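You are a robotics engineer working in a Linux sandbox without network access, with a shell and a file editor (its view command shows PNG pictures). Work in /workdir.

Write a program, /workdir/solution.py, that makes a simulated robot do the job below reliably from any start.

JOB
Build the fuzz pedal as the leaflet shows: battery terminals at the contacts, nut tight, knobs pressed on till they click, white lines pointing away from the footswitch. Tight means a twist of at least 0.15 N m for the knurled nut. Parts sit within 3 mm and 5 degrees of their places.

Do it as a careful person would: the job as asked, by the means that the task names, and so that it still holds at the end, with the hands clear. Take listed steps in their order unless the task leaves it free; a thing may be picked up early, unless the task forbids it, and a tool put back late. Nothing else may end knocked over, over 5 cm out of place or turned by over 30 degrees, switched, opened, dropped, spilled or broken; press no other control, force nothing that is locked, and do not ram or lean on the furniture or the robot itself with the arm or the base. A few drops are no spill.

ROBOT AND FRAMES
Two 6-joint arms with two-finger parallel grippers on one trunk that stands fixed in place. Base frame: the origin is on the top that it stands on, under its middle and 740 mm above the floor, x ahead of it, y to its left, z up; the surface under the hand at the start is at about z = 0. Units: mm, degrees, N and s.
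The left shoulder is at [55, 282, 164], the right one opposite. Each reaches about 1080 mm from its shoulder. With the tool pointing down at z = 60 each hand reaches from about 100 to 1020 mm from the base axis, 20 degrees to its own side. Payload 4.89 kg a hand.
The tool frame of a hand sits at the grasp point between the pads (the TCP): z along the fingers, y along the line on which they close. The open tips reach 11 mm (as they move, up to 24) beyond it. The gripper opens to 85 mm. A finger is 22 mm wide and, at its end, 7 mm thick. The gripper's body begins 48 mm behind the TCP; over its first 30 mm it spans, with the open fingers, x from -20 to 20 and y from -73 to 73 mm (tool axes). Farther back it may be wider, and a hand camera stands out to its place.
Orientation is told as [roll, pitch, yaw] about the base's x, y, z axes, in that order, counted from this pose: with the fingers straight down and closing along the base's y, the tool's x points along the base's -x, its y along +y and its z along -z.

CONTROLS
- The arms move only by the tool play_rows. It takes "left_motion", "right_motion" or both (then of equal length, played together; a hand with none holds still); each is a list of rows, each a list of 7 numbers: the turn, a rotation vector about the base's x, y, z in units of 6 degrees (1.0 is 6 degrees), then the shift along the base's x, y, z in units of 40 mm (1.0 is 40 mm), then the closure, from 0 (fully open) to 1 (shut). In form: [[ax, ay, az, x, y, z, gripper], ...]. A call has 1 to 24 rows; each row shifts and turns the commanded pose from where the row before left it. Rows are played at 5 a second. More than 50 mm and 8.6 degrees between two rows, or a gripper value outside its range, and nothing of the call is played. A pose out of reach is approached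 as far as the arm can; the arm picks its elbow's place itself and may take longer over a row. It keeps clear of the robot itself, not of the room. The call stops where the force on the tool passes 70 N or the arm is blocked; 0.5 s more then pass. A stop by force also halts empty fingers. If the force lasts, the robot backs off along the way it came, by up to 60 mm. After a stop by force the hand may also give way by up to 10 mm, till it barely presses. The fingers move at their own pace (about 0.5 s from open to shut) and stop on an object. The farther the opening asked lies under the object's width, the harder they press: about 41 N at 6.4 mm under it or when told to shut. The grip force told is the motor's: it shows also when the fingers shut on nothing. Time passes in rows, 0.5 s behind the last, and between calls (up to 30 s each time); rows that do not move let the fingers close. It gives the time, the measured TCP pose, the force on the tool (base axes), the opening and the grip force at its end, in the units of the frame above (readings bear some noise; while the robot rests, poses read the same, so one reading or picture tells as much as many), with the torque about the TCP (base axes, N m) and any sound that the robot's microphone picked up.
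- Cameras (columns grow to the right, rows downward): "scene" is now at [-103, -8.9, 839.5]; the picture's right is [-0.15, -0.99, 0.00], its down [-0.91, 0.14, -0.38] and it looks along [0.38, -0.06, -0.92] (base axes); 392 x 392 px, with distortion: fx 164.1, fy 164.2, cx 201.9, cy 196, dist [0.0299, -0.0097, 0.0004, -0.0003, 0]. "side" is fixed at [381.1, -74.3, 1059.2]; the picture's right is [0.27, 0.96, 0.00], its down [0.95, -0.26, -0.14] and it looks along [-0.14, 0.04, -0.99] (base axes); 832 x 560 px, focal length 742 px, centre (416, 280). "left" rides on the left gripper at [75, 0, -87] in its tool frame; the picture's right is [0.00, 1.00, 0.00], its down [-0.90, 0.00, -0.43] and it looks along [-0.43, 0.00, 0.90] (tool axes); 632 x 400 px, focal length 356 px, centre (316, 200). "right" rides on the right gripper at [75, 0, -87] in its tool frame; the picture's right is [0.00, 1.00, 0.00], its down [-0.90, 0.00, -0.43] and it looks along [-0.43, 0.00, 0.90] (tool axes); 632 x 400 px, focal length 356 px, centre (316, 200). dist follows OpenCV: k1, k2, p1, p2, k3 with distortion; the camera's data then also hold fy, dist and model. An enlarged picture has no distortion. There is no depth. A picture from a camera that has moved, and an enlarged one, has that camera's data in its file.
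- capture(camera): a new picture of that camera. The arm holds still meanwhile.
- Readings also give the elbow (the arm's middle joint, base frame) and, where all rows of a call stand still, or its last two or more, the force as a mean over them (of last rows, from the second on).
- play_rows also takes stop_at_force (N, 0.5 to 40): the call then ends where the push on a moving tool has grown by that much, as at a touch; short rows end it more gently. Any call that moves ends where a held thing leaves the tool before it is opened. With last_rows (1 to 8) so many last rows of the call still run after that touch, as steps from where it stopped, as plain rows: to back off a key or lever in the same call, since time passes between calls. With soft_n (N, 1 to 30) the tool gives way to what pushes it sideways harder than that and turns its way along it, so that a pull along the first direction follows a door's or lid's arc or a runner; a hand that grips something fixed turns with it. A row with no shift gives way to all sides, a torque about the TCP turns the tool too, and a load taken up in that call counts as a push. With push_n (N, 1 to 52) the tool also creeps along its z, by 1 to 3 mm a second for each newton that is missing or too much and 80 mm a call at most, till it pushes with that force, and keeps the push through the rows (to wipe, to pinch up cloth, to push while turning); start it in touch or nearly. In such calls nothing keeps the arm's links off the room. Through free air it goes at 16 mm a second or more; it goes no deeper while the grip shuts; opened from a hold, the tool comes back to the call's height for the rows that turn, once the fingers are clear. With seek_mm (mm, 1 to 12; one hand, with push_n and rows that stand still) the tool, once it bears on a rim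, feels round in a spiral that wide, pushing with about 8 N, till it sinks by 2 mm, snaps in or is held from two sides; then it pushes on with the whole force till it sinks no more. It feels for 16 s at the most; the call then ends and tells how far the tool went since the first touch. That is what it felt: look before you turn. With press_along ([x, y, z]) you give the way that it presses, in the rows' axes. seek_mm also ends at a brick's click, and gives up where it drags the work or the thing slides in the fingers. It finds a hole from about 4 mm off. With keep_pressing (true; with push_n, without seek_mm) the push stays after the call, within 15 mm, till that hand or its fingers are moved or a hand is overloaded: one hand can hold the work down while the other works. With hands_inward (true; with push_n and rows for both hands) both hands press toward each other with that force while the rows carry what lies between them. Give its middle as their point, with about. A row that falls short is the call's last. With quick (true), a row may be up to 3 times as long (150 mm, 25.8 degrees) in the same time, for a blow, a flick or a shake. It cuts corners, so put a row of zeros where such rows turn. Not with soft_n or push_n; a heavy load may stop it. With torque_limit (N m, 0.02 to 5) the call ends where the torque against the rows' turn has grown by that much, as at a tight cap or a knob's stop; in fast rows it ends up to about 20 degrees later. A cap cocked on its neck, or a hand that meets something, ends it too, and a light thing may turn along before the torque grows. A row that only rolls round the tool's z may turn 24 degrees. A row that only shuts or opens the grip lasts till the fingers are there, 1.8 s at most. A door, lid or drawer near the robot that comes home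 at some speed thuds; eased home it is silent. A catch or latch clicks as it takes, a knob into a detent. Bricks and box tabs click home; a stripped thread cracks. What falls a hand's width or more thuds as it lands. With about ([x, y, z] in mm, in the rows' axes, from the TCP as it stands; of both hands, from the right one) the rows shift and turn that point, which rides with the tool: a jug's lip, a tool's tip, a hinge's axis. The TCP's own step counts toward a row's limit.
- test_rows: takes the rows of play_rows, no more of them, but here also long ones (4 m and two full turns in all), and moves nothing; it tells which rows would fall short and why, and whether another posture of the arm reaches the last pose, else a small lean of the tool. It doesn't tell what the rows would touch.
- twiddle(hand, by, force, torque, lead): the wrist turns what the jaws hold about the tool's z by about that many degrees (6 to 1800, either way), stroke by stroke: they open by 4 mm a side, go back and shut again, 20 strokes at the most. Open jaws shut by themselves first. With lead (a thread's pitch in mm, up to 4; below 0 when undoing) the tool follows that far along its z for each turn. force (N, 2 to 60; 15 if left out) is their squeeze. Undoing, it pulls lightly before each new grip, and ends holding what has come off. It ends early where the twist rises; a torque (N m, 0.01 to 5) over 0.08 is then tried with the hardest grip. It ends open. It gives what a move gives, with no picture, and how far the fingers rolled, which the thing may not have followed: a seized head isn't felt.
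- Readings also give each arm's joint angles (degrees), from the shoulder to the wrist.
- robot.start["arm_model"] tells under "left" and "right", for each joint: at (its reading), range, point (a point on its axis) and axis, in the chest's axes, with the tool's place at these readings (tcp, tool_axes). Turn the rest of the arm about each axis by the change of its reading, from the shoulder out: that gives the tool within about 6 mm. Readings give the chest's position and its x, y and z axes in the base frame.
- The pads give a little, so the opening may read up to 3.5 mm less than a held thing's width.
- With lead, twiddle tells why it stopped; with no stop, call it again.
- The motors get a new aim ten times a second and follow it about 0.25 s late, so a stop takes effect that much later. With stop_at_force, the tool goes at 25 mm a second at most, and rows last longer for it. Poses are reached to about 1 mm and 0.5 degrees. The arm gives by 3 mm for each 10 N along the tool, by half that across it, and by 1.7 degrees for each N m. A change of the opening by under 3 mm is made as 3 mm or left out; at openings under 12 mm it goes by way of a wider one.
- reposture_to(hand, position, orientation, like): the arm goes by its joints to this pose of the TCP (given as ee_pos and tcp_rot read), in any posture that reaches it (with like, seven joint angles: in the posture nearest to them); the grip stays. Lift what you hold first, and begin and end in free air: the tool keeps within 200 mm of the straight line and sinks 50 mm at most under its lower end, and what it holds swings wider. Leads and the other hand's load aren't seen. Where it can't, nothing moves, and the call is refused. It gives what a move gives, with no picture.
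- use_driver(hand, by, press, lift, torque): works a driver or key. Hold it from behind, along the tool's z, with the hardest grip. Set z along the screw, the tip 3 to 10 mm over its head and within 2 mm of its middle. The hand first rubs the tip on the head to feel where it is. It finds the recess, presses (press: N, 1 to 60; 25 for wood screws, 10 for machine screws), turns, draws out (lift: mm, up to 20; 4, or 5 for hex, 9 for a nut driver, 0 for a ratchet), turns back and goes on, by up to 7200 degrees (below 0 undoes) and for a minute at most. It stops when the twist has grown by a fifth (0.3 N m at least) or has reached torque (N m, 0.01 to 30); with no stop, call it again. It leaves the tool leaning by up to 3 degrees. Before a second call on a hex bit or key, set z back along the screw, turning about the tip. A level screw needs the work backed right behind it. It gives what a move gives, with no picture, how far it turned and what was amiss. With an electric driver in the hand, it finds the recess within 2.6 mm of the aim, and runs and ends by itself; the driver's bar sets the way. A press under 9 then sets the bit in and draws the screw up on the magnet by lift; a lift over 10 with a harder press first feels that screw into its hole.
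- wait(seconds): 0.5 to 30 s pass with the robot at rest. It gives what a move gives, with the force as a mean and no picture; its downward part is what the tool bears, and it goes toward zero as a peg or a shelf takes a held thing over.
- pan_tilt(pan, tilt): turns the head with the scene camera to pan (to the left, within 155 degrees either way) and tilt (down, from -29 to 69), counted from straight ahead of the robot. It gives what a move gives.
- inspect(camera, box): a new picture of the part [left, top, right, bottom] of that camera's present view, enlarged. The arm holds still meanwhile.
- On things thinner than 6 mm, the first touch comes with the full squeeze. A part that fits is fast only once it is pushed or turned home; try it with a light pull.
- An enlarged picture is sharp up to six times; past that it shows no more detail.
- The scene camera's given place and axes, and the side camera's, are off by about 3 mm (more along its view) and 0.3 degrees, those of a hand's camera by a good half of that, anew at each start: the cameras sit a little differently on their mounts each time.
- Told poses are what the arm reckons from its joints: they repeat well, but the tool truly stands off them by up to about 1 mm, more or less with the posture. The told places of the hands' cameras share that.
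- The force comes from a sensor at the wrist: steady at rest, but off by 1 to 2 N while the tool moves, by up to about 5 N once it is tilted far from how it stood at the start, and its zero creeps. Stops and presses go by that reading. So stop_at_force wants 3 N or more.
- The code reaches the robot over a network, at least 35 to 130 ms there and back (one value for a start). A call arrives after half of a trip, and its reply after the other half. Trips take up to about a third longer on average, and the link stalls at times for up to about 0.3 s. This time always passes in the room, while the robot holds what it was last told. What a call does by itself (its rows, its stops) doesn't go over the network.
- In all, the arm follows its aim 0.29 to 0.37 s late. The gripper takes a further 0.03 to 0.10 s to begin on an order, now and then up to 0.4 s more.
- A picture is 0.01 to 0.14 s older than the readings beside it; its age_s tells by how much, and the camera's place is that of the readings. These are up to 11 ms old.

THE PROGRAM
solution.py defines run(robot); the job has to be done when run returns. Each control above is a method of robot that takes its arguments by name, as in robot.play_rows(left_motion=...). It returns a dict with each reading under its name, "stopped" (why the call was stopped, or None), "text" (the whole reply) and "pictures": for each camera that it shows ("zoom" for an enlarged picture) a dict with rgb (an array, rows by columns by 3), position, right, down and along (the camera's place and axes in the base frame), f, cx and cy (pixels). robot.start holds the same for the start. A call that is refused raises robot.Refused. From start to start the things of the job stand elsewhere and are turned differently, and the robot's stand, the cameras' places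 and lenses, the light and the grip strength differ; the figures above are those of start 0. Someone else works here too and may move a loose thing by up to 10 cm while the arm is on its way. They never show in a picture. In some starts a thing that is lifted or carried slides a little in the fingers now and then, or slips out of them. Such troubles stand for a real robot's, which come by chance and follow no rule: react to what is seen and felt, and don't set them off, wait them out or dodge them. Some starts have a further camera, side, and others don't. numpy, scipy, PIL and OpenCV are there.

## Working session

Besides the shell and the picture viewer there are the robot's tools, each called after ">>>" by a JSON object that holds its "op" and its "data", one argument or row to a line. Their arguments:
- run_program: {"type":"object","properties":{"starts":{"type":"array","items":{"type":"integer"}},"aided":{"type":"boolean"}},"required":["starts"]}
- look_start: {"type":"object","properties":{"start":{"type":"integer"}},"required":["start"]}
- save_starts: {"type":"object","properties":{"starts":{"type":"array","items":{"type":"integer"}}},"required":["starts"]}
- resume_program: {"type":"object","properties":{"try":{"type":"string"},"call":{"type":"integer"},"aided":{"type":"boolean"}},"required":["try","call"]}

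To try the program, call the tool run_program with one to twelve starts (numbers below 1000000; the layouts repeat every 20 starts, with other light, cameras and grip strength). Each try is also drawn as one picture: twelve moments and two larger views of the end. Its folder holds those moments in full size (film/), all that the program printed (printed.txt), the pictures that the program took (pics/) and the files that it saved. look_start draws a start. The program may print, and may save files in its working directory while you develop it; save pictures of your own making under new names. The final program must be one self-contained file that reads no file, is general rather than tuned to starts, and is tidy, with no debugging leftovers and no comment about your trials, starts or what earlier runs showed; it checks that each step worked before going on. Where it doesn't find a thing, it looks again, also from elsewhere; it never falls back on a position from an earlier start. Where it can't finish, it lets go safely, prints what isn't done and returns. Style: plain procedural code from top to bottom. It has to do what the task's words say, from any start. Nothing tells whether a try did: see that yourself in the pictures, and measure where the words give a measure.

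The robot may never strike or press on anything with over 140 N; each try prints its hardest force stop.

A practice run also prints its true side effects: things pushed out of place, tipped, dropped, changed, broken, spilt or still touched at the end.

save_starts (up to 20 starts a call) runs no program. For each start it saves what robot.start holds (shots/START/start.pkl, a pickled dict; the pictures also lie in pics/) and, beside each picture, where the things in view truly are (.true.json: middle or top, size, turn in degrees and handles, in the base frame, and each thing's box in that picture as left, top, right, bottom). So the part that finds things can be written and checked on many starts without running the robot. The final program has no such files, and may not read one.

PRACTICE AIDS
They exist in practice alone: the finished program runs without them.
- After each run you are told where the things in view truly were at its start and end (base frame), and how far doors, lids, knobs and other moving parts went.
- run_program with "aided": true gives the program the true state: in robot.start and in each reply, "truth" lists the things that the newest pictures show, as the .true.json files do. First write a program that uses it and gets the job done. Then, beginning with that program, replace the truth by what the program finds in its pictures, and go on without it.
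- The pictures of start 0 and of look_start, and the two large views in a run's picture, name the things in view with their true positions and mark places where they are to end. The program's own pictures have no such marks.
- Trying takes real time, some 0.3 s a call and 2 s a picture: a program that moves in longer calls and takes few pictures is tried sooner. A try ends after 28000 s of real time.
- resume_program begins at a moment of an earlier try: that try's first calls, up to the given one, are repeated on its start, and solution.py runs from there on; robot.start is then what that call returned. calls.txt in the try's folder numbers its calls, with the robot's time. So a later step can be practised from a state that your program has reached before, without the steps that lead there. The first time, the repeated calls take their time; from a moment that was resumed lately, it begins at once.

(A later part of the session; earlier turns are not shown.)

>>> {"op": "run_program", "data": {
  "starts": [20,21,22,23,24,25,26,27,28,29]
}}

```text
start 20: the program ran to its end; ended at 15 s after 18 calls; force stops 0; side effects: none; picture: runs/007_start20/film.png
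truly, at the start (base frame, mm): pedal chassis middle [277.0, -37.0, 29.0], turned -11.0 degrees; block battery middle [227.0, 186.0, 9.0], turned 108.0 degrees; circuit board middle [384.0, 74.0, 15.0], turned -56.0 degrees; pedal shell middle [137.0, 34.0, 16.0], turned -29.0 degrees; knurled nut middle [404.0, 171.0, 5.0], turned 60.0 degrees; pointer knob middle [108.0, -238.0, 8.0], turned 43.0 degrees; pointer knob middle [210.0, -210.0, 8.0], turned 67.0 degrees; pointer knob middle [317.0, -127.0, 8.0], turned -83.0 degrees; pedal leaflet middle [564.0, -8.0, 133.0], turned -89.0 degrees; board rest middle [253.0, 95.0, 8.0], turned -90.0 degrees; pickup cover middle [328.0, 420.0, 10.0], turned -87.0 degrees; steel pole middle [243.0, 360.0, 17.0], turned -90.0 degrees
truly, at the end (base frame, mm): pedal chassis middle [277.0, -37.0, 29.0], turned -11.0 degrees; block battery middle [227.0, 186.0, 9.0], turned 108.0 degrees; circuit board middle [384.0, 74.0, 15.0], turned -56.0 degrees; pedal shell middle [137.0, 34.0, 16.0], turned -29.0 degrees; knurled nut middle [404.0, 171.0, 5.0], turned 60.0 degrees; pointer knob middle [108.0, -238.0, 8.0], turned 43.0 degrees; pointer knob middle [210.0, -210.0, 8.0], turned 67.0 degrees; pointer knob middle [317.0, -127.0, 8.0], turned -83.0 degrees; pedal leaflet middle [564.0, -8.0, 133.0], turned -89.0 degrees; board rest middle [253.0, 95.0, 8.0], turned -90.0 degrees
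park True [59.9, -7.0, 0.0, 29.8, 22.7, 90.2, 0.2]
True 8.7
True 10.4
True 13.2
True 14.9

start 21: the program ran to its end; ended at 16 s after 18 calls; force stops 0; side effects: none; picture: runs/007_start21/film.png
truly, at the start (base frame, mm): pedal chassis middle [217.0, -62.0, 29.0], turned -146.0 degrees; block battery middle [161.0, 146.0, 9.0], turned -68.0 degrees; circuit board middle [327.0, 163.0, 15.0], turned -133.0 degrees; pedal shell middle [415.0, -75.0, 16.0], turned -29.0 degrees; knurled nut middle [417.0, 37.0, 5.0], turned -118.0 degrees; pointer knob middle [196.0, -315.0, 8.0], turned -154.0 degrees; pointer knob middle [417.0, -223.0, 8.0], turned 58.0 degrees; pointer knob middle [234.0, -169.0, 8.0], turned 164.0 degrees; pedal leaflet middle [624.0, -131.0, 133.0], turned -89.0 degrees; pickup cover middle [378.0, 370.0, 10.0], turned -87.0 degrees; steel pole middle [293.0, 310.0, 17.0], turned -90.0 degrees; board rest middle [303.0, 45.0, 8.0], turned -90.0 degrees; steel pole middle [293.0, 340.0, 17.0], turned -90.0 degrees; steel pole middle [293.0, 370.0, 17.0], turned -90.0 degrees; steel pole middle [253.0, 310.0, 17.0], turned -90.0 degrees; steel pole middle [253.0, 340.0, 17.0], turned -90.0 degrees
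truly, at the end (base frame, mm): pedal chassis middle [217.0, -62.0, 29.0], turned -146.0 degrees; block battery middle [161.0, 146.0, 9.0], turned -68.0 degrees; circuit board middle [327.0, 163.0, 15.0], turned -133.0 degrees; pedal shell middle [415.0, -75.0, 16.0], turned -29.0 degrees; knurled nut middle [417.0, 37.0, 5.0], turned -118.0 degrees; pointer knob middle [196.0, -315.0, 8.0], turned -154.0 degrees; pointer knob middle [417.0, -223.0, 8.0], turned 58.0 degrees; pointer knob middle [234.0, -169.0, 8.0], turned 164.0 degrees; pedal leaflet middle [624.0, -131.0, 133.0], turned -89.0 degrees; board rest middle [303.0, 45.0, 8.0], turned -90.0 degrees
park True [59.6, -7.3, 0.0, 30.1, 22.8, 90.0, -0.3]
True 9.3
True 11.0
True 14.0
True 15.8

start 22: the program ran to its end; ended at 15 s after 18 calls; force stops 0; side effects: none; picture: runs/007_start22/film.png
truly, at the start (base frame, mm): pedal chassis middle [449.0, 113.0, 29.0], turned -160.0 degrees; block battery middle [333.0, 178.0, 9.0], turned -79.0 degrees; circuit board middle [220.0, -89.0, 22.0], turned 131.0 degrees; pedal shell middle [362.0, -332.0, 16.0], turned -169.0 degrees; knurled nut middle [357.0, 55.0, 5.0], turned 7.0 degrees; pointer knob middle [223.0, -352.0, 8.0], turned -62.0 degrees; pointer knob middle [248.0, -223.0, 8.0], turned 22.0 degrees; pointer knob middle [301.0, -185.0, 8.0], turned -15.0 degrees; pedal leaflet middle [631.0, -75.0, 133.0], turned -89.0 degrees; pickup leaflet middle [627.0, 560.0, 133.0], turned -90.0 degrees; pickup cover middle [378.0, 370.0, 10.0], turned -87.0 degrees; steel pole middle [293.0, 310.0, 17.0], turned -90.0 degrees; steel pole middle [293.0, 340.0, 17.0], turned -90.0 degrees; steel pole middle [293.0, 370.0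, 17.0], turned -90.0 degrees
truly, at the end (base frame, mm): pedal chassis middle [449.0, 113.0, 29.0], turned -160.0 degrees; block battery middle [333.0, 178.0, 9.0], turned -79.0 degrees; circuit board middle [220.0, -89.0, 22.0], turned 131.0 degrees; pedal shell middle [362.0, -332.0, 16.0], turned -169.0 degrees; knurled nut middle [357.0, 55.0, 5.0], turned 7.0 degrees; pointer knob middle [223.0, -352.0, 8.0], turned -62.0 degrees; pointer knob middle [248.0, -223.0, 8.0], turned 22.0 degrees; pointer knob middle [301.0, -185.0, 8.0], turned -15.0 degrees; board rest middle [262.0, -29.0, 8.0], turned -54.0 degrees; pedal leaflet middle [631.0, -75.0, 133.0], turned -89.0 degrees
park True [60.0, -7.1, 0.0, 29.9, 22.9, 90.2, 0.0]
True 9.2
True 10.8
True 13.4
True 15.0

start 23: the program ran to its end; ended at 17 s after 18 calls; force stops 0; side effects: none; picture: runs/007_start23/film.png
truly, at the start (base frame, mm): pedal chassis middle [415.0, -68.0, 29.0], turned -79.0 degrees; block battery middle [159.0, 101.0, 9.0], turned -52.0 degrees; circuit board middle [411.0, 224.0, 15.0], turned -88.0 degrees; pedal shell middle [178.0, -135.0, 16.0], turned -95.0 degrees; knurled nut middle [220.0, 300.0, 5.0], turned 92.0 degrees; pointer knob middle [267.0, -121.0, 8.0], turned -106.0 degrees; pointer knob middle [300.0, -77.0, 8.0], turned -11.0 degrees; pointer knob middle [519.0, -224.0, 8.0], turned 143.0 degrees; pedal leaflet middle [627.0, 20.0, 133.0], turned -90.0 degrees; pickup leaflet middle [627.0, 660.0, 133.0], turned -90.0 degrees; pickup cover middle [378.0, 470.0, 10.0], turned -87.0 degrees
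truly, at the end (base frame, mm): pedal chassis middle [415.0, -68.0, 29.0], turned -79.0 degrees; block battery middle [159.0, 101.0, 9.0], turned -52.0 degrees; circuit board middle [411.0, 224.0, 15.0], turned -88.0 degrees; pedal shell middle [178.0, -135.0, 16.0], turned -95.0 degrees; knurled nut middle [220.0, 300.0, 5.0], turned 92.0 degrees; pointer knob middle [267.0, -121.0, 8.0], turned -106.0 degrees; pointer knob middle [300.0, -77.0, 8.0], turned -11.0 degrees; pointer knob middle [519.0, -224.0, 8.0], turned 143.0 degrees; pedal leaflet middle [627.0, 20.0, 133.0], turned -90.0 degrees
park True [59.7, -7.2, 0.0, 30.1, 22.9, 90.2, -0.2]
True 10.1
True 11.9
True 15.1
True 16.9

start 24: the program ran to its end; ended at 15 s after 18 calls; force stops 0; side effects: none; picture: runs/007_start24/film.png
truly, at the start (base frame, mm): pedal chassis middle [187.0, -138.0, 29.0], turned 135.0 degrees; block battery middle [289.0, 192.0, 9.0], turned 141.0 degrees; circuit board middle [376.0, -139.0, 15.0], turned 3.0 degrees; pedal shell middle [375.0, -9.0, 16.0], turned 151.0 degrees; knurled nut middle [366.0, 251.0, 5.0], turned -110.0 degrees; pointer knob middle [290.0, -207.0, 8.0], turned -133.0 degrees; pointer knob middle [403.0, -332.0, 8.0], turned -94.0 degrees; pointer knob middle [334.0, -218.0, 8.0], turned -35.0 degrees; pedal leaflet middle [635.0, -14.0, 133.0], turned -90.0 degrees; board rest middle [303.0, 95.0, 8.0], turned -90.0 degrees
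truly, at the end (base frame, mm): pedal chassis middle [187.0, -138.0, 29.0], turned 135.0 degrees; block battery middle [289.0, 192.0, 9.0], turned 141.0 degrees; circuit board middle [376.0, -139.0, 15.0], turned 3.0 degrees; pedal shell middle [375.0, -9.0, 16.0], turned 151.0 degrees; knurled nut middle [366.0, 251.0, 5.0], turned -110.0 degrees; pointer knob middle [290.0, -207.0, 8.0], turned -133.0 degrees; pointer knob middle [403.0, -332.0, 8.0], turned -94.0 degrees; pointer knob middle [334.0, -218.0, 8.0], turned -35.0 degrees; pedal leaflet middle [635.0, -14.0, 133.0], turned -90.0 degrees; board rest middle [303.0, 95.0, 8.0], turned -90.0 degrees
park True [60.2, -7.2, 0.0, 30.3, 23.0, 90.4, 0.3]
True 8.6
True 10.2
True 12.9
True 14.6

start 25: the program ran to its end; ended at 16 s after 18 calls; force stops 0; side effects: none; picture: runs/007_start25/film.png
truly, at the start (base frame, mm): pedal chassis middle [181.0, 0.0, 29.0], turned 84.0 degrees; block battery middle [159.0, 210.0, 9.0], turned -139.0 degrees; circuit board middle [217.0, 97.0, 26.0], turned -27.0 degrees; pedal shell middle [329.0, -107.0, 16.0], turned -125.0 degrees; knurled nut middle [328.0, 152.0, 5.0], turned 150.0 degrees; pointer knob middle [153.0, -112.0, 8.0], turned 52.0 degrees; pointer knob middle [206.0, -311.0, 8.0], turned 178.0 degrees; pointer knob middle [309.0, -324.0, 8.0], turned 180.0 degrees; pedal leaflet middle [608.0, -36.0, 133.0], turned -88.0 degrees; pickup cover middle [378.0, 470.0, 10.0], turned -87.0 degrees; steel pole middle [293.0, 410.0, 17.0], turned -90.0 degrees
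truly, at the end (base frame, mm): pedal chassis middle [181.0, 0.0, 29.0], turned 84.0 degrees; block battery middle [159.0, 210.0, 9.0], turned -139.0 degrees; circuit board middle [217.0, 97.0, 26.0], turned -27.0 degrees; pedal shell middle [329.0, -107.0, 16.0], turned -125.0 degrees; knurled nut middle [328.0, 152.0, 5.0], turned 150.0 degrees; pointer knob middle [153.0, -112.0, 8.0], turned 52.0 degrees; pointer knob middle [206.0, -311.0, 8.0], turned 178.0 degrees; pointer knob middle [309.0, -324.0, 8.0], turned 180.0 degrees; pedal leaflet middle [608.0, -36.0, 133.0], turned -88.0 degrees
park True [60.3, -7.1, 0.0, 30.0, 22.9, 90.5, 0.5]
True 9.7
True 11.4
True 14.3
True 16.0

start 26: the program ran to its end; ended at 16 s after 18 calls; force stops 0; side effects: none; picture: runs/007_start26/film.png
truly, at the start (base frame, mm): pedal chassis middle [362.0, -55.0, 29.0], turned -116.0 degrees; block battery middle [167.0, 99.0, 9.0], turned -157.0 degrees; circuit board middle [358.0, 91.0, 26.0], turned 157.0 degrees; pedal shell middle [168.0, -145.0, 16.0], turned -53.0 degrees; knurled nut middle [381.0, 182.0, 5.0], turned 10.0 degrees; pointer knob middle [363.0, -313.0, 8.0], turned 92.0 degrees; pointer knob middle [360.0, -186.0, 8.0], turned 75.0 degrees; pointer knob middle [441.0, -209.0, 8.0], turned -166.0 degrees; pedal leaflet middle [554.0, 64.0, 133.0], turned -88.0 degrees; board rest middle [373.0, 56.0, 8.0], turned -114.0 degrees; pickup cover middle [378.0, 420.0, 10.0], turned -87.0 degrees; steel pole middle [293.0, 360.0, 17.0], turned -90.0 degrees; steel pole middle [293.0, 390.0, 17.0], turned -90.0 degrees; steel pole middle [253.0, 360.0, 17.0], turned -90.0 degrees; steel pole middle [293.0, 420.0, 17.0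], turned -90.0 degrees; steel pole middle [253.0, 390.0, 17.0], turned -90.0 degrees
truly, at the end (base frame, mm): pedal chassis middle [362.0, -55.0, 29.0], turned -116.0 degrees; block battery middle [167.0, 99.0, 9.0], turned -157.0 degrees; circuit board middle [358.0, 91.0, 26.0], turned 157.0 degrees; pedal shell middle [168.0, -145.0, 16.0], turned -53.0 degrees; knurled nut middle [381.0, 182.0, 5.0], turned 10.0 degrees; pointer knob middle [363.0, -313.0, 8.0], turned 92.0 degrees; pointer knob middle [360.0, -186.0, 8.0], turned 75.0 degrees; pointer knob middle [441.0, -209.0, 8.0], turned -166.0 degrees; board rest middle [373.0, 56.0, 8.0], turned -114.0 degrees; pedal leaflet middle [554.0, 64.0, 133.0], turned -88.0 degrees
park True [60.1, -7.1, 0.0, 30.0, 23.0, 90.3, 0.1]
True 9.3
True 11.2
True 14.3
True 16.1

start 27: the program ran to its end; ended at 15 s after 18 calls; force stops 0; side effects: none; picture: runs/007_start27/film.png
truly, at the start (base frame, mm): pedal chassis middle [393.0, -126.0, 29.0], turned -78.0 degrees; block battery middle [201.0, 165.0, 9.0], turned -49.0 degrees; circuit board middle [421.0, 210.0, 15.0], turned 64.0 degrees; pedal shell middle [242.0, -63.0, 16.0], turned 100.0 degrees; knurled nut middle [340.0, -23.0, 5.0], turned 92.0 degrees; pointer knob middle [151.0, -294.0, 8.0], turned -23.0 degrees; pointer knob middle [266.0, -223.0, 8.0], turned -3.0 degrees; pointer knob middle [373.0, -254.0, 8.0], turned 132.0 degrees; pedal leaflet middle [596.0, -15.0, 133.0], turned -94.0 degrees; board rest middle [303.0, 45.0, 8.0], turned -90.0 degrees; pickup cover middle [378.0, 370.0, 10.0], turned -87.0 degrees; steel pole middle [293.0, 310.0, 17.0], turned -90.0 degrees; steel pole middle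 [293.0, 340.0, 17.0], turned -90.0 degrees; steel pole middle [253.0, 310.0, 17.0], turned -90.0 degrees; steel pole middle [293.0, 370.0, 17.0], turned -90.0 degrees; steel pole middle [253.0, 340.0, 17.0], turned -90.0 degrees
truly, at the end (base frame, mm): pedal chassis middle [393.0, -126.0, 29.0], turned -78.0 degrees; block battery middle [201.0, 165.0, 9.0], turned -49.0 degrees; circuit board middle [421.0, 210.0, 15.0], turned 64.0 degrees; pedal shell middle [242.0, -63.0, 16.0], turned 100.0 degrees; knurled nut middle [340.0, -23.0, 5.0], turned 92.0 degrees; pointer knob middle [151.0, -294.0, 8.0], turned -23.0 degrees; pointer knob middle [266.0, -223.0, 8.0], turned -3.0 degrees; pointer knob middle [373.0, -254.0, 8.0], turned 132.0 degrees; pedal leaflet middle [596.0, -15.0, 133.0], turned -94.0 degrees; board rest middle [303.0, 45.0, 8.0], turned -90.0 degrees
park True [59.5, -7.3, 0.0, 30.1, 22.9, 90.1, -0.8]
True 9.3
True 10.8
True 13.6
True 15.2

start 28: the program ran to its end; ended at 16 s after 18 calls; force stops 0; side effects: none; picture: runs/007_start28/film.png
truly, at the start (base frame, mm): pedal chassis middle [257.0, -87.0, 29.0], turned 57.0 degrees; block battery middle [251.0, 149.0, 9.0], turned -17.0 degrees; circuit board middle [103.0, 93.0, 15.0], turned -163.0 degrees; pedal shell middle [6.0, -125.0, 16.0], turned -120.0 degrees; knurled nut middle [326.0, 1.0, 5.0], turned 97.0 degrees; pointer knob middle [194.0, -185.0, 8.0], turned 64.0 degrees; pointer knob middle [109.0, -108.0, 8.0], turned 174.0 degrees; pointer knob middle [252.0, -198.0, 8.0], turned 23.0 degrees; pedal leaflet middle [514.0, -32.0, 133.0], turned -94.0 degrees; board rest middle [203.0, 45.0, 8.0], turned -90.0 degrees
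truly, at the end (base frame, mm): pedal chassis middle [257.0, -87.0, 29.0], turned 57.0 degrees; block battery middle [251.0, 149.0, 9.0], turned -17.0 degrees; circuit board middle [103.0, 93.0, 15.0], turned -163.0 degrees; pedal shell middle [6.0, -125.0, 16.0], turned -120.0 degrees; knurled nut middle [326.0, 1.0, 5.0], turned 97.0 degrees; pointer knob middle [194.0, -185.0, 8.0], turned 64.0 degrees; pointer knob middle [109.0, -108.0, 8.0], turned 174.0 degrees; pointer knob middle [252.0, -198.0, 8.0], turned 23.0 degrees; pedal leaflet middle [514.0, -32.0, 133.0], turned -94.0 degrees; board rest middle [203.0, 45.0, 8.0], turned -90.0 degrees
park True [59.7, -7.3, 0.0, 30.3, 23.0, 90.1, -0.4]
True 9.2
True 11.0
True 13.9
True 15.7

start 29: the program ran to its end; ended at 17 s after 18 calls; force stops 0; side effects: none; picture: runs/007_start29/film.png
truly, at the start (base frame, mm): pedal chassis middle [149.0, -253.0, 29.0], turned -88.0 degrees; block battery middle [275.0, 245.0, 9.0], turned 103.0 degrees; circuit board middle [160.0, -130.0, 15.0], turned 16.0 degrees; pedal shell middle [320.0, 27.0, 16.0], turned -170.0 degrees; knurled nut middle [513.0, 234.0, 5.0], turned -105.0 degrees; pointer knob middle [276.0, -85.0, 8.0], turned -110.0 degrees; pointer knob middle [312.0, -206.0, 8.0], turned 15.0 degrees; pointer knob middle [414.0, -95.0, 8.0], turned 84.0 degrees; pedal leaflet middle [578.0, -19.0, 133.0], turned -97.0 degrees; board rest middle [303.0, 145.0, 8.0], turned -90.0 degrees
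truly, at the end (base frame, mm): pedal chassis middle [149.0, -253.0, 29.0], turned -88.0 degrees; block battery middle [275.0, 245.0, 9.0], turned 103.0 degrees; circuit board middle [160.0, -130.0, 15.0], turned 16.0 degrees; pedal shell middle [320.0, 27.0, 16.0], turned -170.0 degrees; knurled nut middle [513.0, 234.0, 5.0], turned -105.0 degrees; pointer knob middle [276.0, -85.0, 8.0], turned -110.0 degrees; pointer knob middle [312.0, -206.0, 8.0], turned 15.0 degrees; pointer knob middle [414.0, -95.0, 8.0], turned 84.0 degrees; pedal leaflet middle [578.0, -19.0, 133.0], turned -97.0 degrees
park True [60.1, -7.2, 0.0, 30.3, 23.0, 90.4, 0.1]
True 9.4
True 11.3
True 14.5
True 16.4
```

```bash
cd /workdir && ls && ls src dev runs && cat src/p1_geom.py
```

```text
dev
pics
runs
shots
solution.py
src
start0
dev:
base.py
e1.py
e2.py
e3.py
e4.py
e5.py
geo.py
mont.py
ortho.py
probe.py
tri.py
vis.py

runs:
002_start0
003_start0
004_start0
005_start0
006_start8
006_start9
007_start20
007_start21
007_start22
007_start23
007_start24
007_start25
007_start26
007_start27
007_start28
007_start29

src:
p1_geom.py
p2_motion.py
"""Build the fuzz pedal: battery, circuit board, shell, knurled nut and three knobs.

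The parts are found with the hand cameras, first by colour and then by fitting their outlines.
Lengths are in mm, angles in degrees, forces in N, and poses are 4 x 4 matrices. The pedal's own
frame has its origin under the middle of the chassis, y away from the footswitch and z up.
"""
import cv2
import numpy as np
from numpy.linalg import inv, norm
from scipy.spatial import cKDTree
from scipy.spatial.distance import cdist
from scipy.spatial.transform import Rotation


# ---------------------------------------------------------------------------------------------
# Poses and solids
# ---------------------------------------------------------------------------------------------

def frame(pos=(0, 0, 0), yaw=0.0, turn=None):
    """A pose from a position and either a yaw or a rotation vector."""
    pose = np.eye(4)
    pose[:3, :3] = Rotation.from_rotvec([0, 0, yaw] if turn is None else turn, degrees=True).as_matrix()
    pose[:3, 3] = pos
    return pose


def apply(pose, points):
    return np.asarray(points, float) @ pose[:3, :3].T + pose[:3, 3]


def turn_of(pose):
    return Rotation.from_matrix(pose[:3, :3]).as_rotvec(degrees=True)


def yaw_of(pose):
    return np.degrees(np.arctan2(pose[1, 0] - pose[0, 1], pose[0, 0] + pose[1, 1]))


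def tilt_of(pose):
    return np.degrees(np.arccos(np.clip(pose[2, 2], -1, 1)))


def gap(a, b):
    """The distance and the angle between two poses."""
    return norm(a[:3, 3] - b[:3, 3]), norm(turn_of(inv(a) @ b))


def raised(pose, height):
    return frame((0, 0, height)) @ pose


def wrap(angle):
    return (angle + 180) % 360 - 180


def block(x, y, hx, hy, z0, z1, corner=0.0, bevel=0.0, weight=1.0, hole=False, lid=False, foot=True):
    """An upright prism over a rounded rectangle, or a hole of that shape.

    Its outline counts with that weight in a fit. With lid, the whole rim of its top shows in a
    picture; without foot, its lower rim does not.
    """
    corner = max(corner, bevel)
    count = int(corner * 1.6) + 2
    arc = (np.arange(count) + 0.5) / count * np.pi / 2
    spokes = np.c_[np.cos(arc), np.sin(arc)]
    rim, normals = [], []
    for quarter, (a, b) in enumerate([(hx, hy), (hy, hx)] * 2):
        turn = frame(yaw=90 * quarter)[:2, :2].T
        n = int(min(2 * (b - corner) / 0.9, 40))
        side = np.c_[np.full(n, a - bevel), ((np.arange(n) + 0.5) / max(n, 1) * 2 - 1) * (b - corner)]
        rim += [side @ turn, ([a - corner, b - corner] + (corner - bevel) * spokes) @ turn]
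        normals += [np.tile([1.0, 0.0], (n, 1)) @ turn, spokes @ turn]
    normals = np.vstack(normals)
    return dict(mid=np.array([x, y, (z0 + z1) / 2]), half=np.array([hx, hy, (z1 - z0) / 2]), corner=corner,
                bevel=bevel, weight=weight, hole=hole, lid=lid, foot=foot, rim=np.vstack(rim) + [x, y],
                normals=-normals if hole else normals, used=(np.abs(normals).max(1) > 0.9999) | (corner >= 1.5))


def rod(x, y, radius, z0, z1, **looks):
    return block(x, y, radius, radius, z0, z1, corner=radius, **looks)


def shifted(solids, by):
    return [dict(s, mid=s["mid"] + by, rim=s["rim"] + by[:2]) for s in solids]


def skin(solids):
    """Points over the sides of the solids, to keep clear of."""
    points = []
    for s in solids:
        if not s["hole"]:
            rim = (s["rim"] + s["bevel"] * s["normals"])[::2]
            for z in s["mid"][2] + s["half"][2] * np.linspace(1, -1, int(s["half"][2] / 4) + 2):
                points.append(np.c_[rim, np.full(len(rim), z)])
    return np.vstack(points)


# ---------------------------------------------------------------------------------------------
# The parts
# ---------------------------------------------------------------------------------------------

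SWITCH_Y = -38.0
POTS = [(0, -13), (-15, 17), (15, 17)]

SHAPES = {
    "chassis": [block(0, 0, 29, 60, 3, 5.6, corner=4, lid=True, foot=False),
                block(0, SWITCH_Y, 10, 10, 5.6, 34, bevel=0.8, foot=False),
                rod(0, SWITCH_Y, 8.5, 34, 36.1, weight=0),
                rod(0, SWITCH_Y, 6, 36.1, 46, foot=False),
                rod(0, SWITCH_Y, 4.85, 46, 56.2, foot=False),
                rod(0, SWITCH_Y, 4, 56.2, 58, weight=0),
                block(0, -6.9, 14, 1.2, 5.6, 14.7),
                block(0, 48.9, 14, 1.2, 5.6, 14.7, weight=0.3),
                *[block(x, y, 1.2, 6.8, 5.6, 14.7) for x in (-15.2, 15.2) for y in (-1.3, 43.3)],
                *[rod(x, y, 2.86, 5.6, 24.6, foot=False) for x in (-20, 20) for y in (-7, 49)],
                *[rod(x, y, 1.6, 24.6, 29.9, foot=False) for x, y in ((-20, -7), (20, 49))]],
    "battery": [block(0, -7.27, 13.25, 16.97, 0, 17.2, bevel=1),
                block(0, 16.97, 13.25, 7.27, 0, 17.2, bevel=1),
                *[block(x, 25.5, 3.6, 1.25, 5, 12, weight=0) for x in (-6.4, 6.4)]],
    "board": [block(0, 0, 25, 33, 0, 1.6, corner=2, lid=True, foot=False),
              *[rod(x, y, 2, 0, 1.6, hole=True, lid=True, foot=False) for x, y in ((-20, -28), (20, 28))],
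              *[rod(x, y, 8, 1.6, 10.6, lid=True, foot=False) for x, y in POTS],
              *[rod(x, y, 3, 10.6, 27.6, foot=False) for x, y in POTS],
              *[rod(x, y, 2.4, 27.6, 29.2, weight=0) for x, y in POTS],
              *[block(x, y, 3.5, 4.5, 1.6, 6.6, bevel=0.6) for x, y in ((-17, -4), (17, -4), (17, -18))]],
    "shell": [block(0, 0, 29, 60, 0, 33, corner=4, bevel=0.3, foot=False),
              rod(0, SWITCH_Y, 6.5, 30.5, 33, hole=True),
              *[rod(x, y + 21, 3.8, 30.5, 33, hole=True) for x, y in POTS]],
    "nut": [rod(0, 0, 11.65, 0, 9.2, lid=True, foot=False),
            rod(0, 0, 6.7, 8.7, 9.2, hole=True, lid=True, foot=False)],
    "knob": [rod(0, 0, 8.5, 0, 16.2, bevel=1),
             block(0, 3.8, 0.95, 3.8, 16.1, 16.4, lid=True, foot=False, weight=3)],
}
```

```bash
cd /workdir && cat src/p2_motion.py && cat dev/e5.py
```

```text
# ---------------------------------------------------------------------------------------------
# The robot's body and the room to keep clear of
# ---------------------------------------------------------------------------------------------

SIDE = {"left": 1, "right": -1}
OTHER = {"left": "right", "right": "left"}
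DOWN = np.diag([-1.0, 1.0, -1.0, 1.0])
UP = np.array([0.0, 0.0, 1.0])
OPEN = 85.2
RIGHT_WALL, BACK_WALL = -545, 640

state = {}


def tool_pose(pos, yaw=0.0, pitch=0.0):
    return frame(pos, yaw) @ frame(turn=(0, pitch, 0)) @ DOWN


def tip_reach(width):
    """How far the fingertips reach beyond the TCP at this opening."""
    return np.interp(width, [0, 17, 34, 51, 68, 85], [23.6, 24.2, 23.0, 20.5, 16.6, 10.7])


def chain(a, b, radius, count):
    """Balls (x, y, z, radius) along a line."""
    return np.c_[np.linspace(a, b, count), np.full(count, radius)]


POST = np.vstack([chain((0, 0, 5), (0, 0, 45), 48, 3), chain((-5, 0, 100), (-103, 0, 760), 22, 28),
                  chain((-110, -12, 85), (58, -12, 85), 16, 12), chain((-110, 12, 85), (58, 12, 85), 16, 12),
                  chain((-103, -40, 830), (-103, 40, 830), 70, 3)])


def posture(hand, tool):
    """The arm with its elbow up for this tool pose, or None out of reach.

    It gives the heading of the arm, the roll of its last joint, and balls over its three stretches.
    """
    side, along = SIDE[hand], tool[:3, 2]
    base = np.array([60.0, 420.0 * side, 164.0])
    wrist = tool[:3, 3] - 242 * along
    dx, dy = (wrist - base)[:2]
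    if np.hypot(dx, dy) < 165:
        return None
    heading = np.arctan2(dy, dx) + side * np.arcsin(134 / np.hypot(dx, dy))
    ahead = np.array([np.cos(heading), np.sin(heading), 0])
    inward = side * np.array([ahead[1], -ahead[0], 0])
    axis = side * np.cross(inward, along)
    if norm(axis) < 0.3:
        return None
    axis /= norm(axis)
    bend = wrist - 100 * axis
    out, up = (bend - base) @ ahead, bend[2] - base[2]
    span = np.hypot(out, up)
    if not 135 < span < 805:
        return None
    lift = np.arctan2(up, out) + np.arccos((425 ** 2 + span ** 2 - 392 ** 2) / (850 * span))
    elbow = base + 425 * (np.cos(lift) * ahead + np.sin(lift) * UP)
    roll = np.degrees(np.arctan2(np.cross(axis, tool[:3, 0]) @ along, -axis @ tool[:3, 0]))
    near = np.vstack([chain(base - 150 * UP, base - 130 * UP, 74, 2), chain(base - 90 * UP, base + 15 * UP, 62, 4),
                      chain(base + 50 * inward, base + 158 * inward, 64, 4),
                      chain(base + 138 * inward, elbow + 138 * inward, 54, 12)])
    middle = np.vstack([chain(elbow + 158 * inward, elbow, 64, 5),
                        chain(elbow + 7 * inward, bend - 127 * inward, 45, 12)])
    far = np.vstack([chain(bend - 145 * inward, bend, 44, 6), chain(bend - 18 * axis, wrist, 44, 5),
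                     chain(wrist - 18 * along, wrist + 130 * along, 42, 6)])
    return dict(heading=np.degrees(heading), roll=roll, near=near, middle=middle, far=far)


def hand_balls(width):
    """Balls over the gripper's body with its camera, and over its fingers, in the tool frame."""
    tip, y = tip_reach(width), width / 2
    body = [chain((50, 0, -108), (50, 0, -108), 14, 1), chain((82, -6, -101), (82, 6, -101), 24, 2)]
    fingers = []
    for s in (-1, 1):
        knuckle = (0, s * (43 + 0.12 * width), -68)
        body += [chain((0, 0, -68), knuckle, 22, 3), chain(knuckle, (0, s * (y + 10), tip - 50), 17, 4)]
        fingers += [chain((-7.8, s * (y + 3.5), tip - z), (7.8, s * (y + 3.5), tip - z), 3.7, 5) for z in (3.7, 9, 16, 26)]
        fingers += [chain((0, s * (y + 7), tip - 18), (0, s * (y + 8), tip - 34), 7, 3)]
    return np.vstack(body), np.vstack(fingers)


def placed(pose, balls):
    return np.c_[apply(pose, balls[:, :3]), balls[:, 3]]


def apart(a, b):
    return (cdist(a[:, :3], b[:, :3]) - a[:, 3:] - b[:, 3]).min()


def whole_arm(hand, tool):
    arm = posture(hand, tool)
    return np.vstack([arm["near"], arm["middle"], arm["far"], placed(tool, np.vstack(hand_balls(OPEN)))])


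def room(hand, tools, width=OPEN, load=None, without=None):
    """The least room to spare over these tool poses: for the arm, and from the things on the bench.

    load holds points of a held part in the tool frame; without is a part that does not count.
    """
    body, fingers = hand_balls(width)
    gripper = np.vstack([body, fingers])
    if load is not None:
        gripper = np.vstack([gripper, np.c_[load, np.zeros(len(load))]])
    other = whole_arm(OTHER[hand], state["aim"][OTHER[hand]])
    arm_room, grippers, wrists = np.inf, [], []
    for tool in tools:
        arm = posture(hand, tool)
        if arm is None or abs(arm["roll"]) > 166:
            return -np.inf, -np.inf
        own = placed(tool, gripper)
        links = np.vstack([arm["middle"], arm["far"], own])
        every = np.vstack([arm["near"], links])
        arm_room = min(arm_room, apart(own, arm["near"]) - 25, apart(arm["far"], arm["near"]) - 30,
                       apart(every, POST) - 12, apart(every, other) - 20,
                       (every[:, 1] - every[:, 3]).min() - RIGHT_WALL, (placed(tool, body) @ [0, 0, 1, -1]).min() - 8)
        grippers.append(own)
        wrists.append(arm["far"])
    grippers = np.vstack(grippers)
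    front = np.vstack([grippers, *wrists])
    arm_room = min(arm_room, (state["leaflets"].query(front[:, :3], distance_upper_bound=110)[0] - front[:, 3]).min() - 8)
    low = grippers[grippers[:, 2] < 110]
    if len(low) == 0:
        return arm_room, 50.0
    return arm_room, (cdist(low[:, :3], things(without, low[:, :2])) - low[:, 3:]).min(initial=50.0)


def things(without=None, around=None):
    """Points over all that is known to lie on the bench, or over as much of it as is near these places."""
    points = np.vstack([state["clutter"], *[apply(p["pose"], p["skin"]) for p in state["parts"] if p is not without]])
    if around is not None:
        points = points[cKDTree(around).query(points[:, :2], distance_upper_bound=45)[0] < 45]
    return points


def glide(hand, start, goal, step=38.0):
    """Poses along the straight line to the goal, turning the way round that the last joint allows."""
    ends = [posture(hand, pose) or dict(roll=0, heading=0) for pose in (start, goal)]
    yaws = [yaw_of(pose @ DOWN) for pose in (start, goal)]
    leans = [turn_of(pose @ DOWN @ frame(yaw=-yaw)) for pose, yaw in zip((start, goal), yaws)]
    turn = ends[1]["roll"] + ends[1]["heading"] - ends[0]["roll"] - ends[0]["heading"]
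    turn += wrap(yaws[1] - yaws[0] - turn)
    shift = goal[:3, 3] - start[:3, 3]
    count = int(max(norm(shift) / step, (abs(turn) + norm(leans[1] - leans[0])) / 8)) + 1
    return [frame(start[:3, 3] + s * shift, turn=leans[0] + s * (leans[1] - leans[0])) @ frame(yaw=yaws[0] + s * turn) @ DOWN
            for s in np.arange(1, count + 1) / count]


def routes(hand, start, goal, width, load):
    """Clear ways from start to goal, as lists of corner poses: up, across and down, the simplest first."""
    def spare(poses):
        arm_room, bench_room = room(hand, poses, width, load)
        return min(arm_room, bench_room - 6)

    needed = min(0, spare([start]), spare([goal])) - 2
    if needed < -100:
        return
    for height in (TRAVEL, 200, 340):
        first, last = (raised(pose, max(0, height - pose[2, 3])) for pose in (start, goal))
        choices = [[first, last]]
        for x, y in ((290, 0), (330, 260 * SIDE[hand]), (330, -150 * SIDE[hand]), (420, 0), (210, 0)):
            hub_first, hub_last = first.copy(), last.copy()
            hub_first[:2, 3] = hub_last[:2, 3] = x, y
            choices += [[first, hub_last, last], [first, hub_first, last], [first, hub_first, hub_last, last]]
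        for choice in choices:
            corners = [start]
            for pose in choice + [goal]:
                if max(gap(corners[-1], pose)) > 0.01:
                    corners.append(pose)
            if all(spare(glide(hand, a, b, 25)) >= needed for a, b in zip(corners, corners[1:])):
                yield corners


# ---------------------------------------------------------------------------------------------
# Moving
# ---------------------------------------------------------------------------------------------

TRAVEL = 105.0


def call(control, **arguments):
    reply = getattr(state["robot"], control)(**arguments)
    if "left_ee_pos" in reply:
        state["reading"] = reply
    return reply


def reading(hand, name):
    return np.array(state["reading"][f"{hand}_{name}"], float)


def measured(hand):
    turn = Rotation.from_euler("xyz", reading(hand, "tcp_rot"), degrees=True).as_rotvec(degrees=True)
    return frame(reading(hand, "ee_pos"), turn=turn) @ DOWN


def rows_for(hand, poses):
    closure = float(np.clip(1 - state["width"][hand] / OPEN, 0, 1))
    poses = [state["aim"][hand], *poses]
    return [[*map(float, turn_of(b @ inv(a)) / 6), *map(float, (b[:3, 3] - a[:3, 3]) / 40), closure]
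            for a, b in zip(poses, poses[1:])]


def play(hand, poses, touching=False, **options):
    """Moves the tool through the poses, and tells whether it was not stopped on its way."""
    for i in range(0, len(poses), 24):
        reply = call("play_rows", **{hand + "_motion": rows_for(hand, poses[i:i + 24])}, **options)
        aim, now = poses[i:i + 24][-1], measured(hand)
        short = max(gap(aim, now)) > (12 if touching else 2.5)
        if reply["stopped"] or short or "push_n" in options:
            aim = now
        elif not touching:
            aim = frame(0.7 * aim[:3, 3] + 0.3 * now[:3, 3], turn=0.3 * turn_of(now @ inv(aim))) @ frame(turn=turn_of(aim))
        state["aim"][hand] = aim
        if reply["stopped"] or (short and "push_n" not in options):
            return False
    return True


def move(hand, goal, step=38.0, **options):
    return play(hand, glide(hand, state["aim"][hand], goal, step), **options)


def set_width(hand, width):
    state["width"][hand] = width
    play(hand, [state["aim"][hand]], touching=True)


def in_reach(hand, corners):
    """Whether the robot itself finds nothing in the way of a walk through these poses."""
    poses = [state["aim"][hand]]
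    for corner in corners:
        poses += glide(hand, poses[-1], corner, 1000)[::-8][::-1]
    return len(poses) <= 25 and "fall short" not in call("test_rows", **{hand + "_motion": rows_for(hand, poses[1:])})["text"]


def travel(hand, goal, load=None, then=()):
    """Takes the tool to the goal by a clear route, if the poses in then can be reached from there."""
    for tried, corners in enumerate(routes(hand, state["aim"][hand], goal, max(state["width"][hand], reading(hand, "width")), load)):
        if in_reach(hand, [*corners[1:], *then] or corners):
            return play(hand, [pose for a, b in zip(corners, corners[1:]) for pose in glide(hand, a, b)])
        if tried == 3:
            break
    return False


def parking(hand):
    return tool_pose((45, 180 * SIDE[hand], 705), -60 * SIDE[hand])


def park(hand):
    """Folds the arm up over its shoulder, which leaves the whole bench to the other one."""
    return gap(state["aim"][hand], parking(hand))[0] < 5 or travel(hand, parking(hand))

def run(robot):
    state.update(robot=robot, reading=robot.start, width=dict(left=OPEN,right=OPEN), parts=[], clutter=np.zeros((0,3)), leaflets=cKDTree([[5000,0,0]]))
    state['aim']={h:measured(h) for h in SIDE}
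    for h in SIDE:
        a=state['aim'][h]; move(h,raised(a,max(0,345-a[2,3])))
    print('park',park('right'),state['reading']['right_joint angles'])
    for i,(x,y,p) in enumerate([(330,150,0),(240,150,25),(240,-190,25),(330,-190,0)]):
        print(travel('left',tool_pose((x,y,340),0,p)),state['reading']['clock'])
        call('capture',camera='left')
        if i==1:
            for b in ([70,235,220,365],[412,235,562,365]): call('inspect',camera='left',box=b)
```

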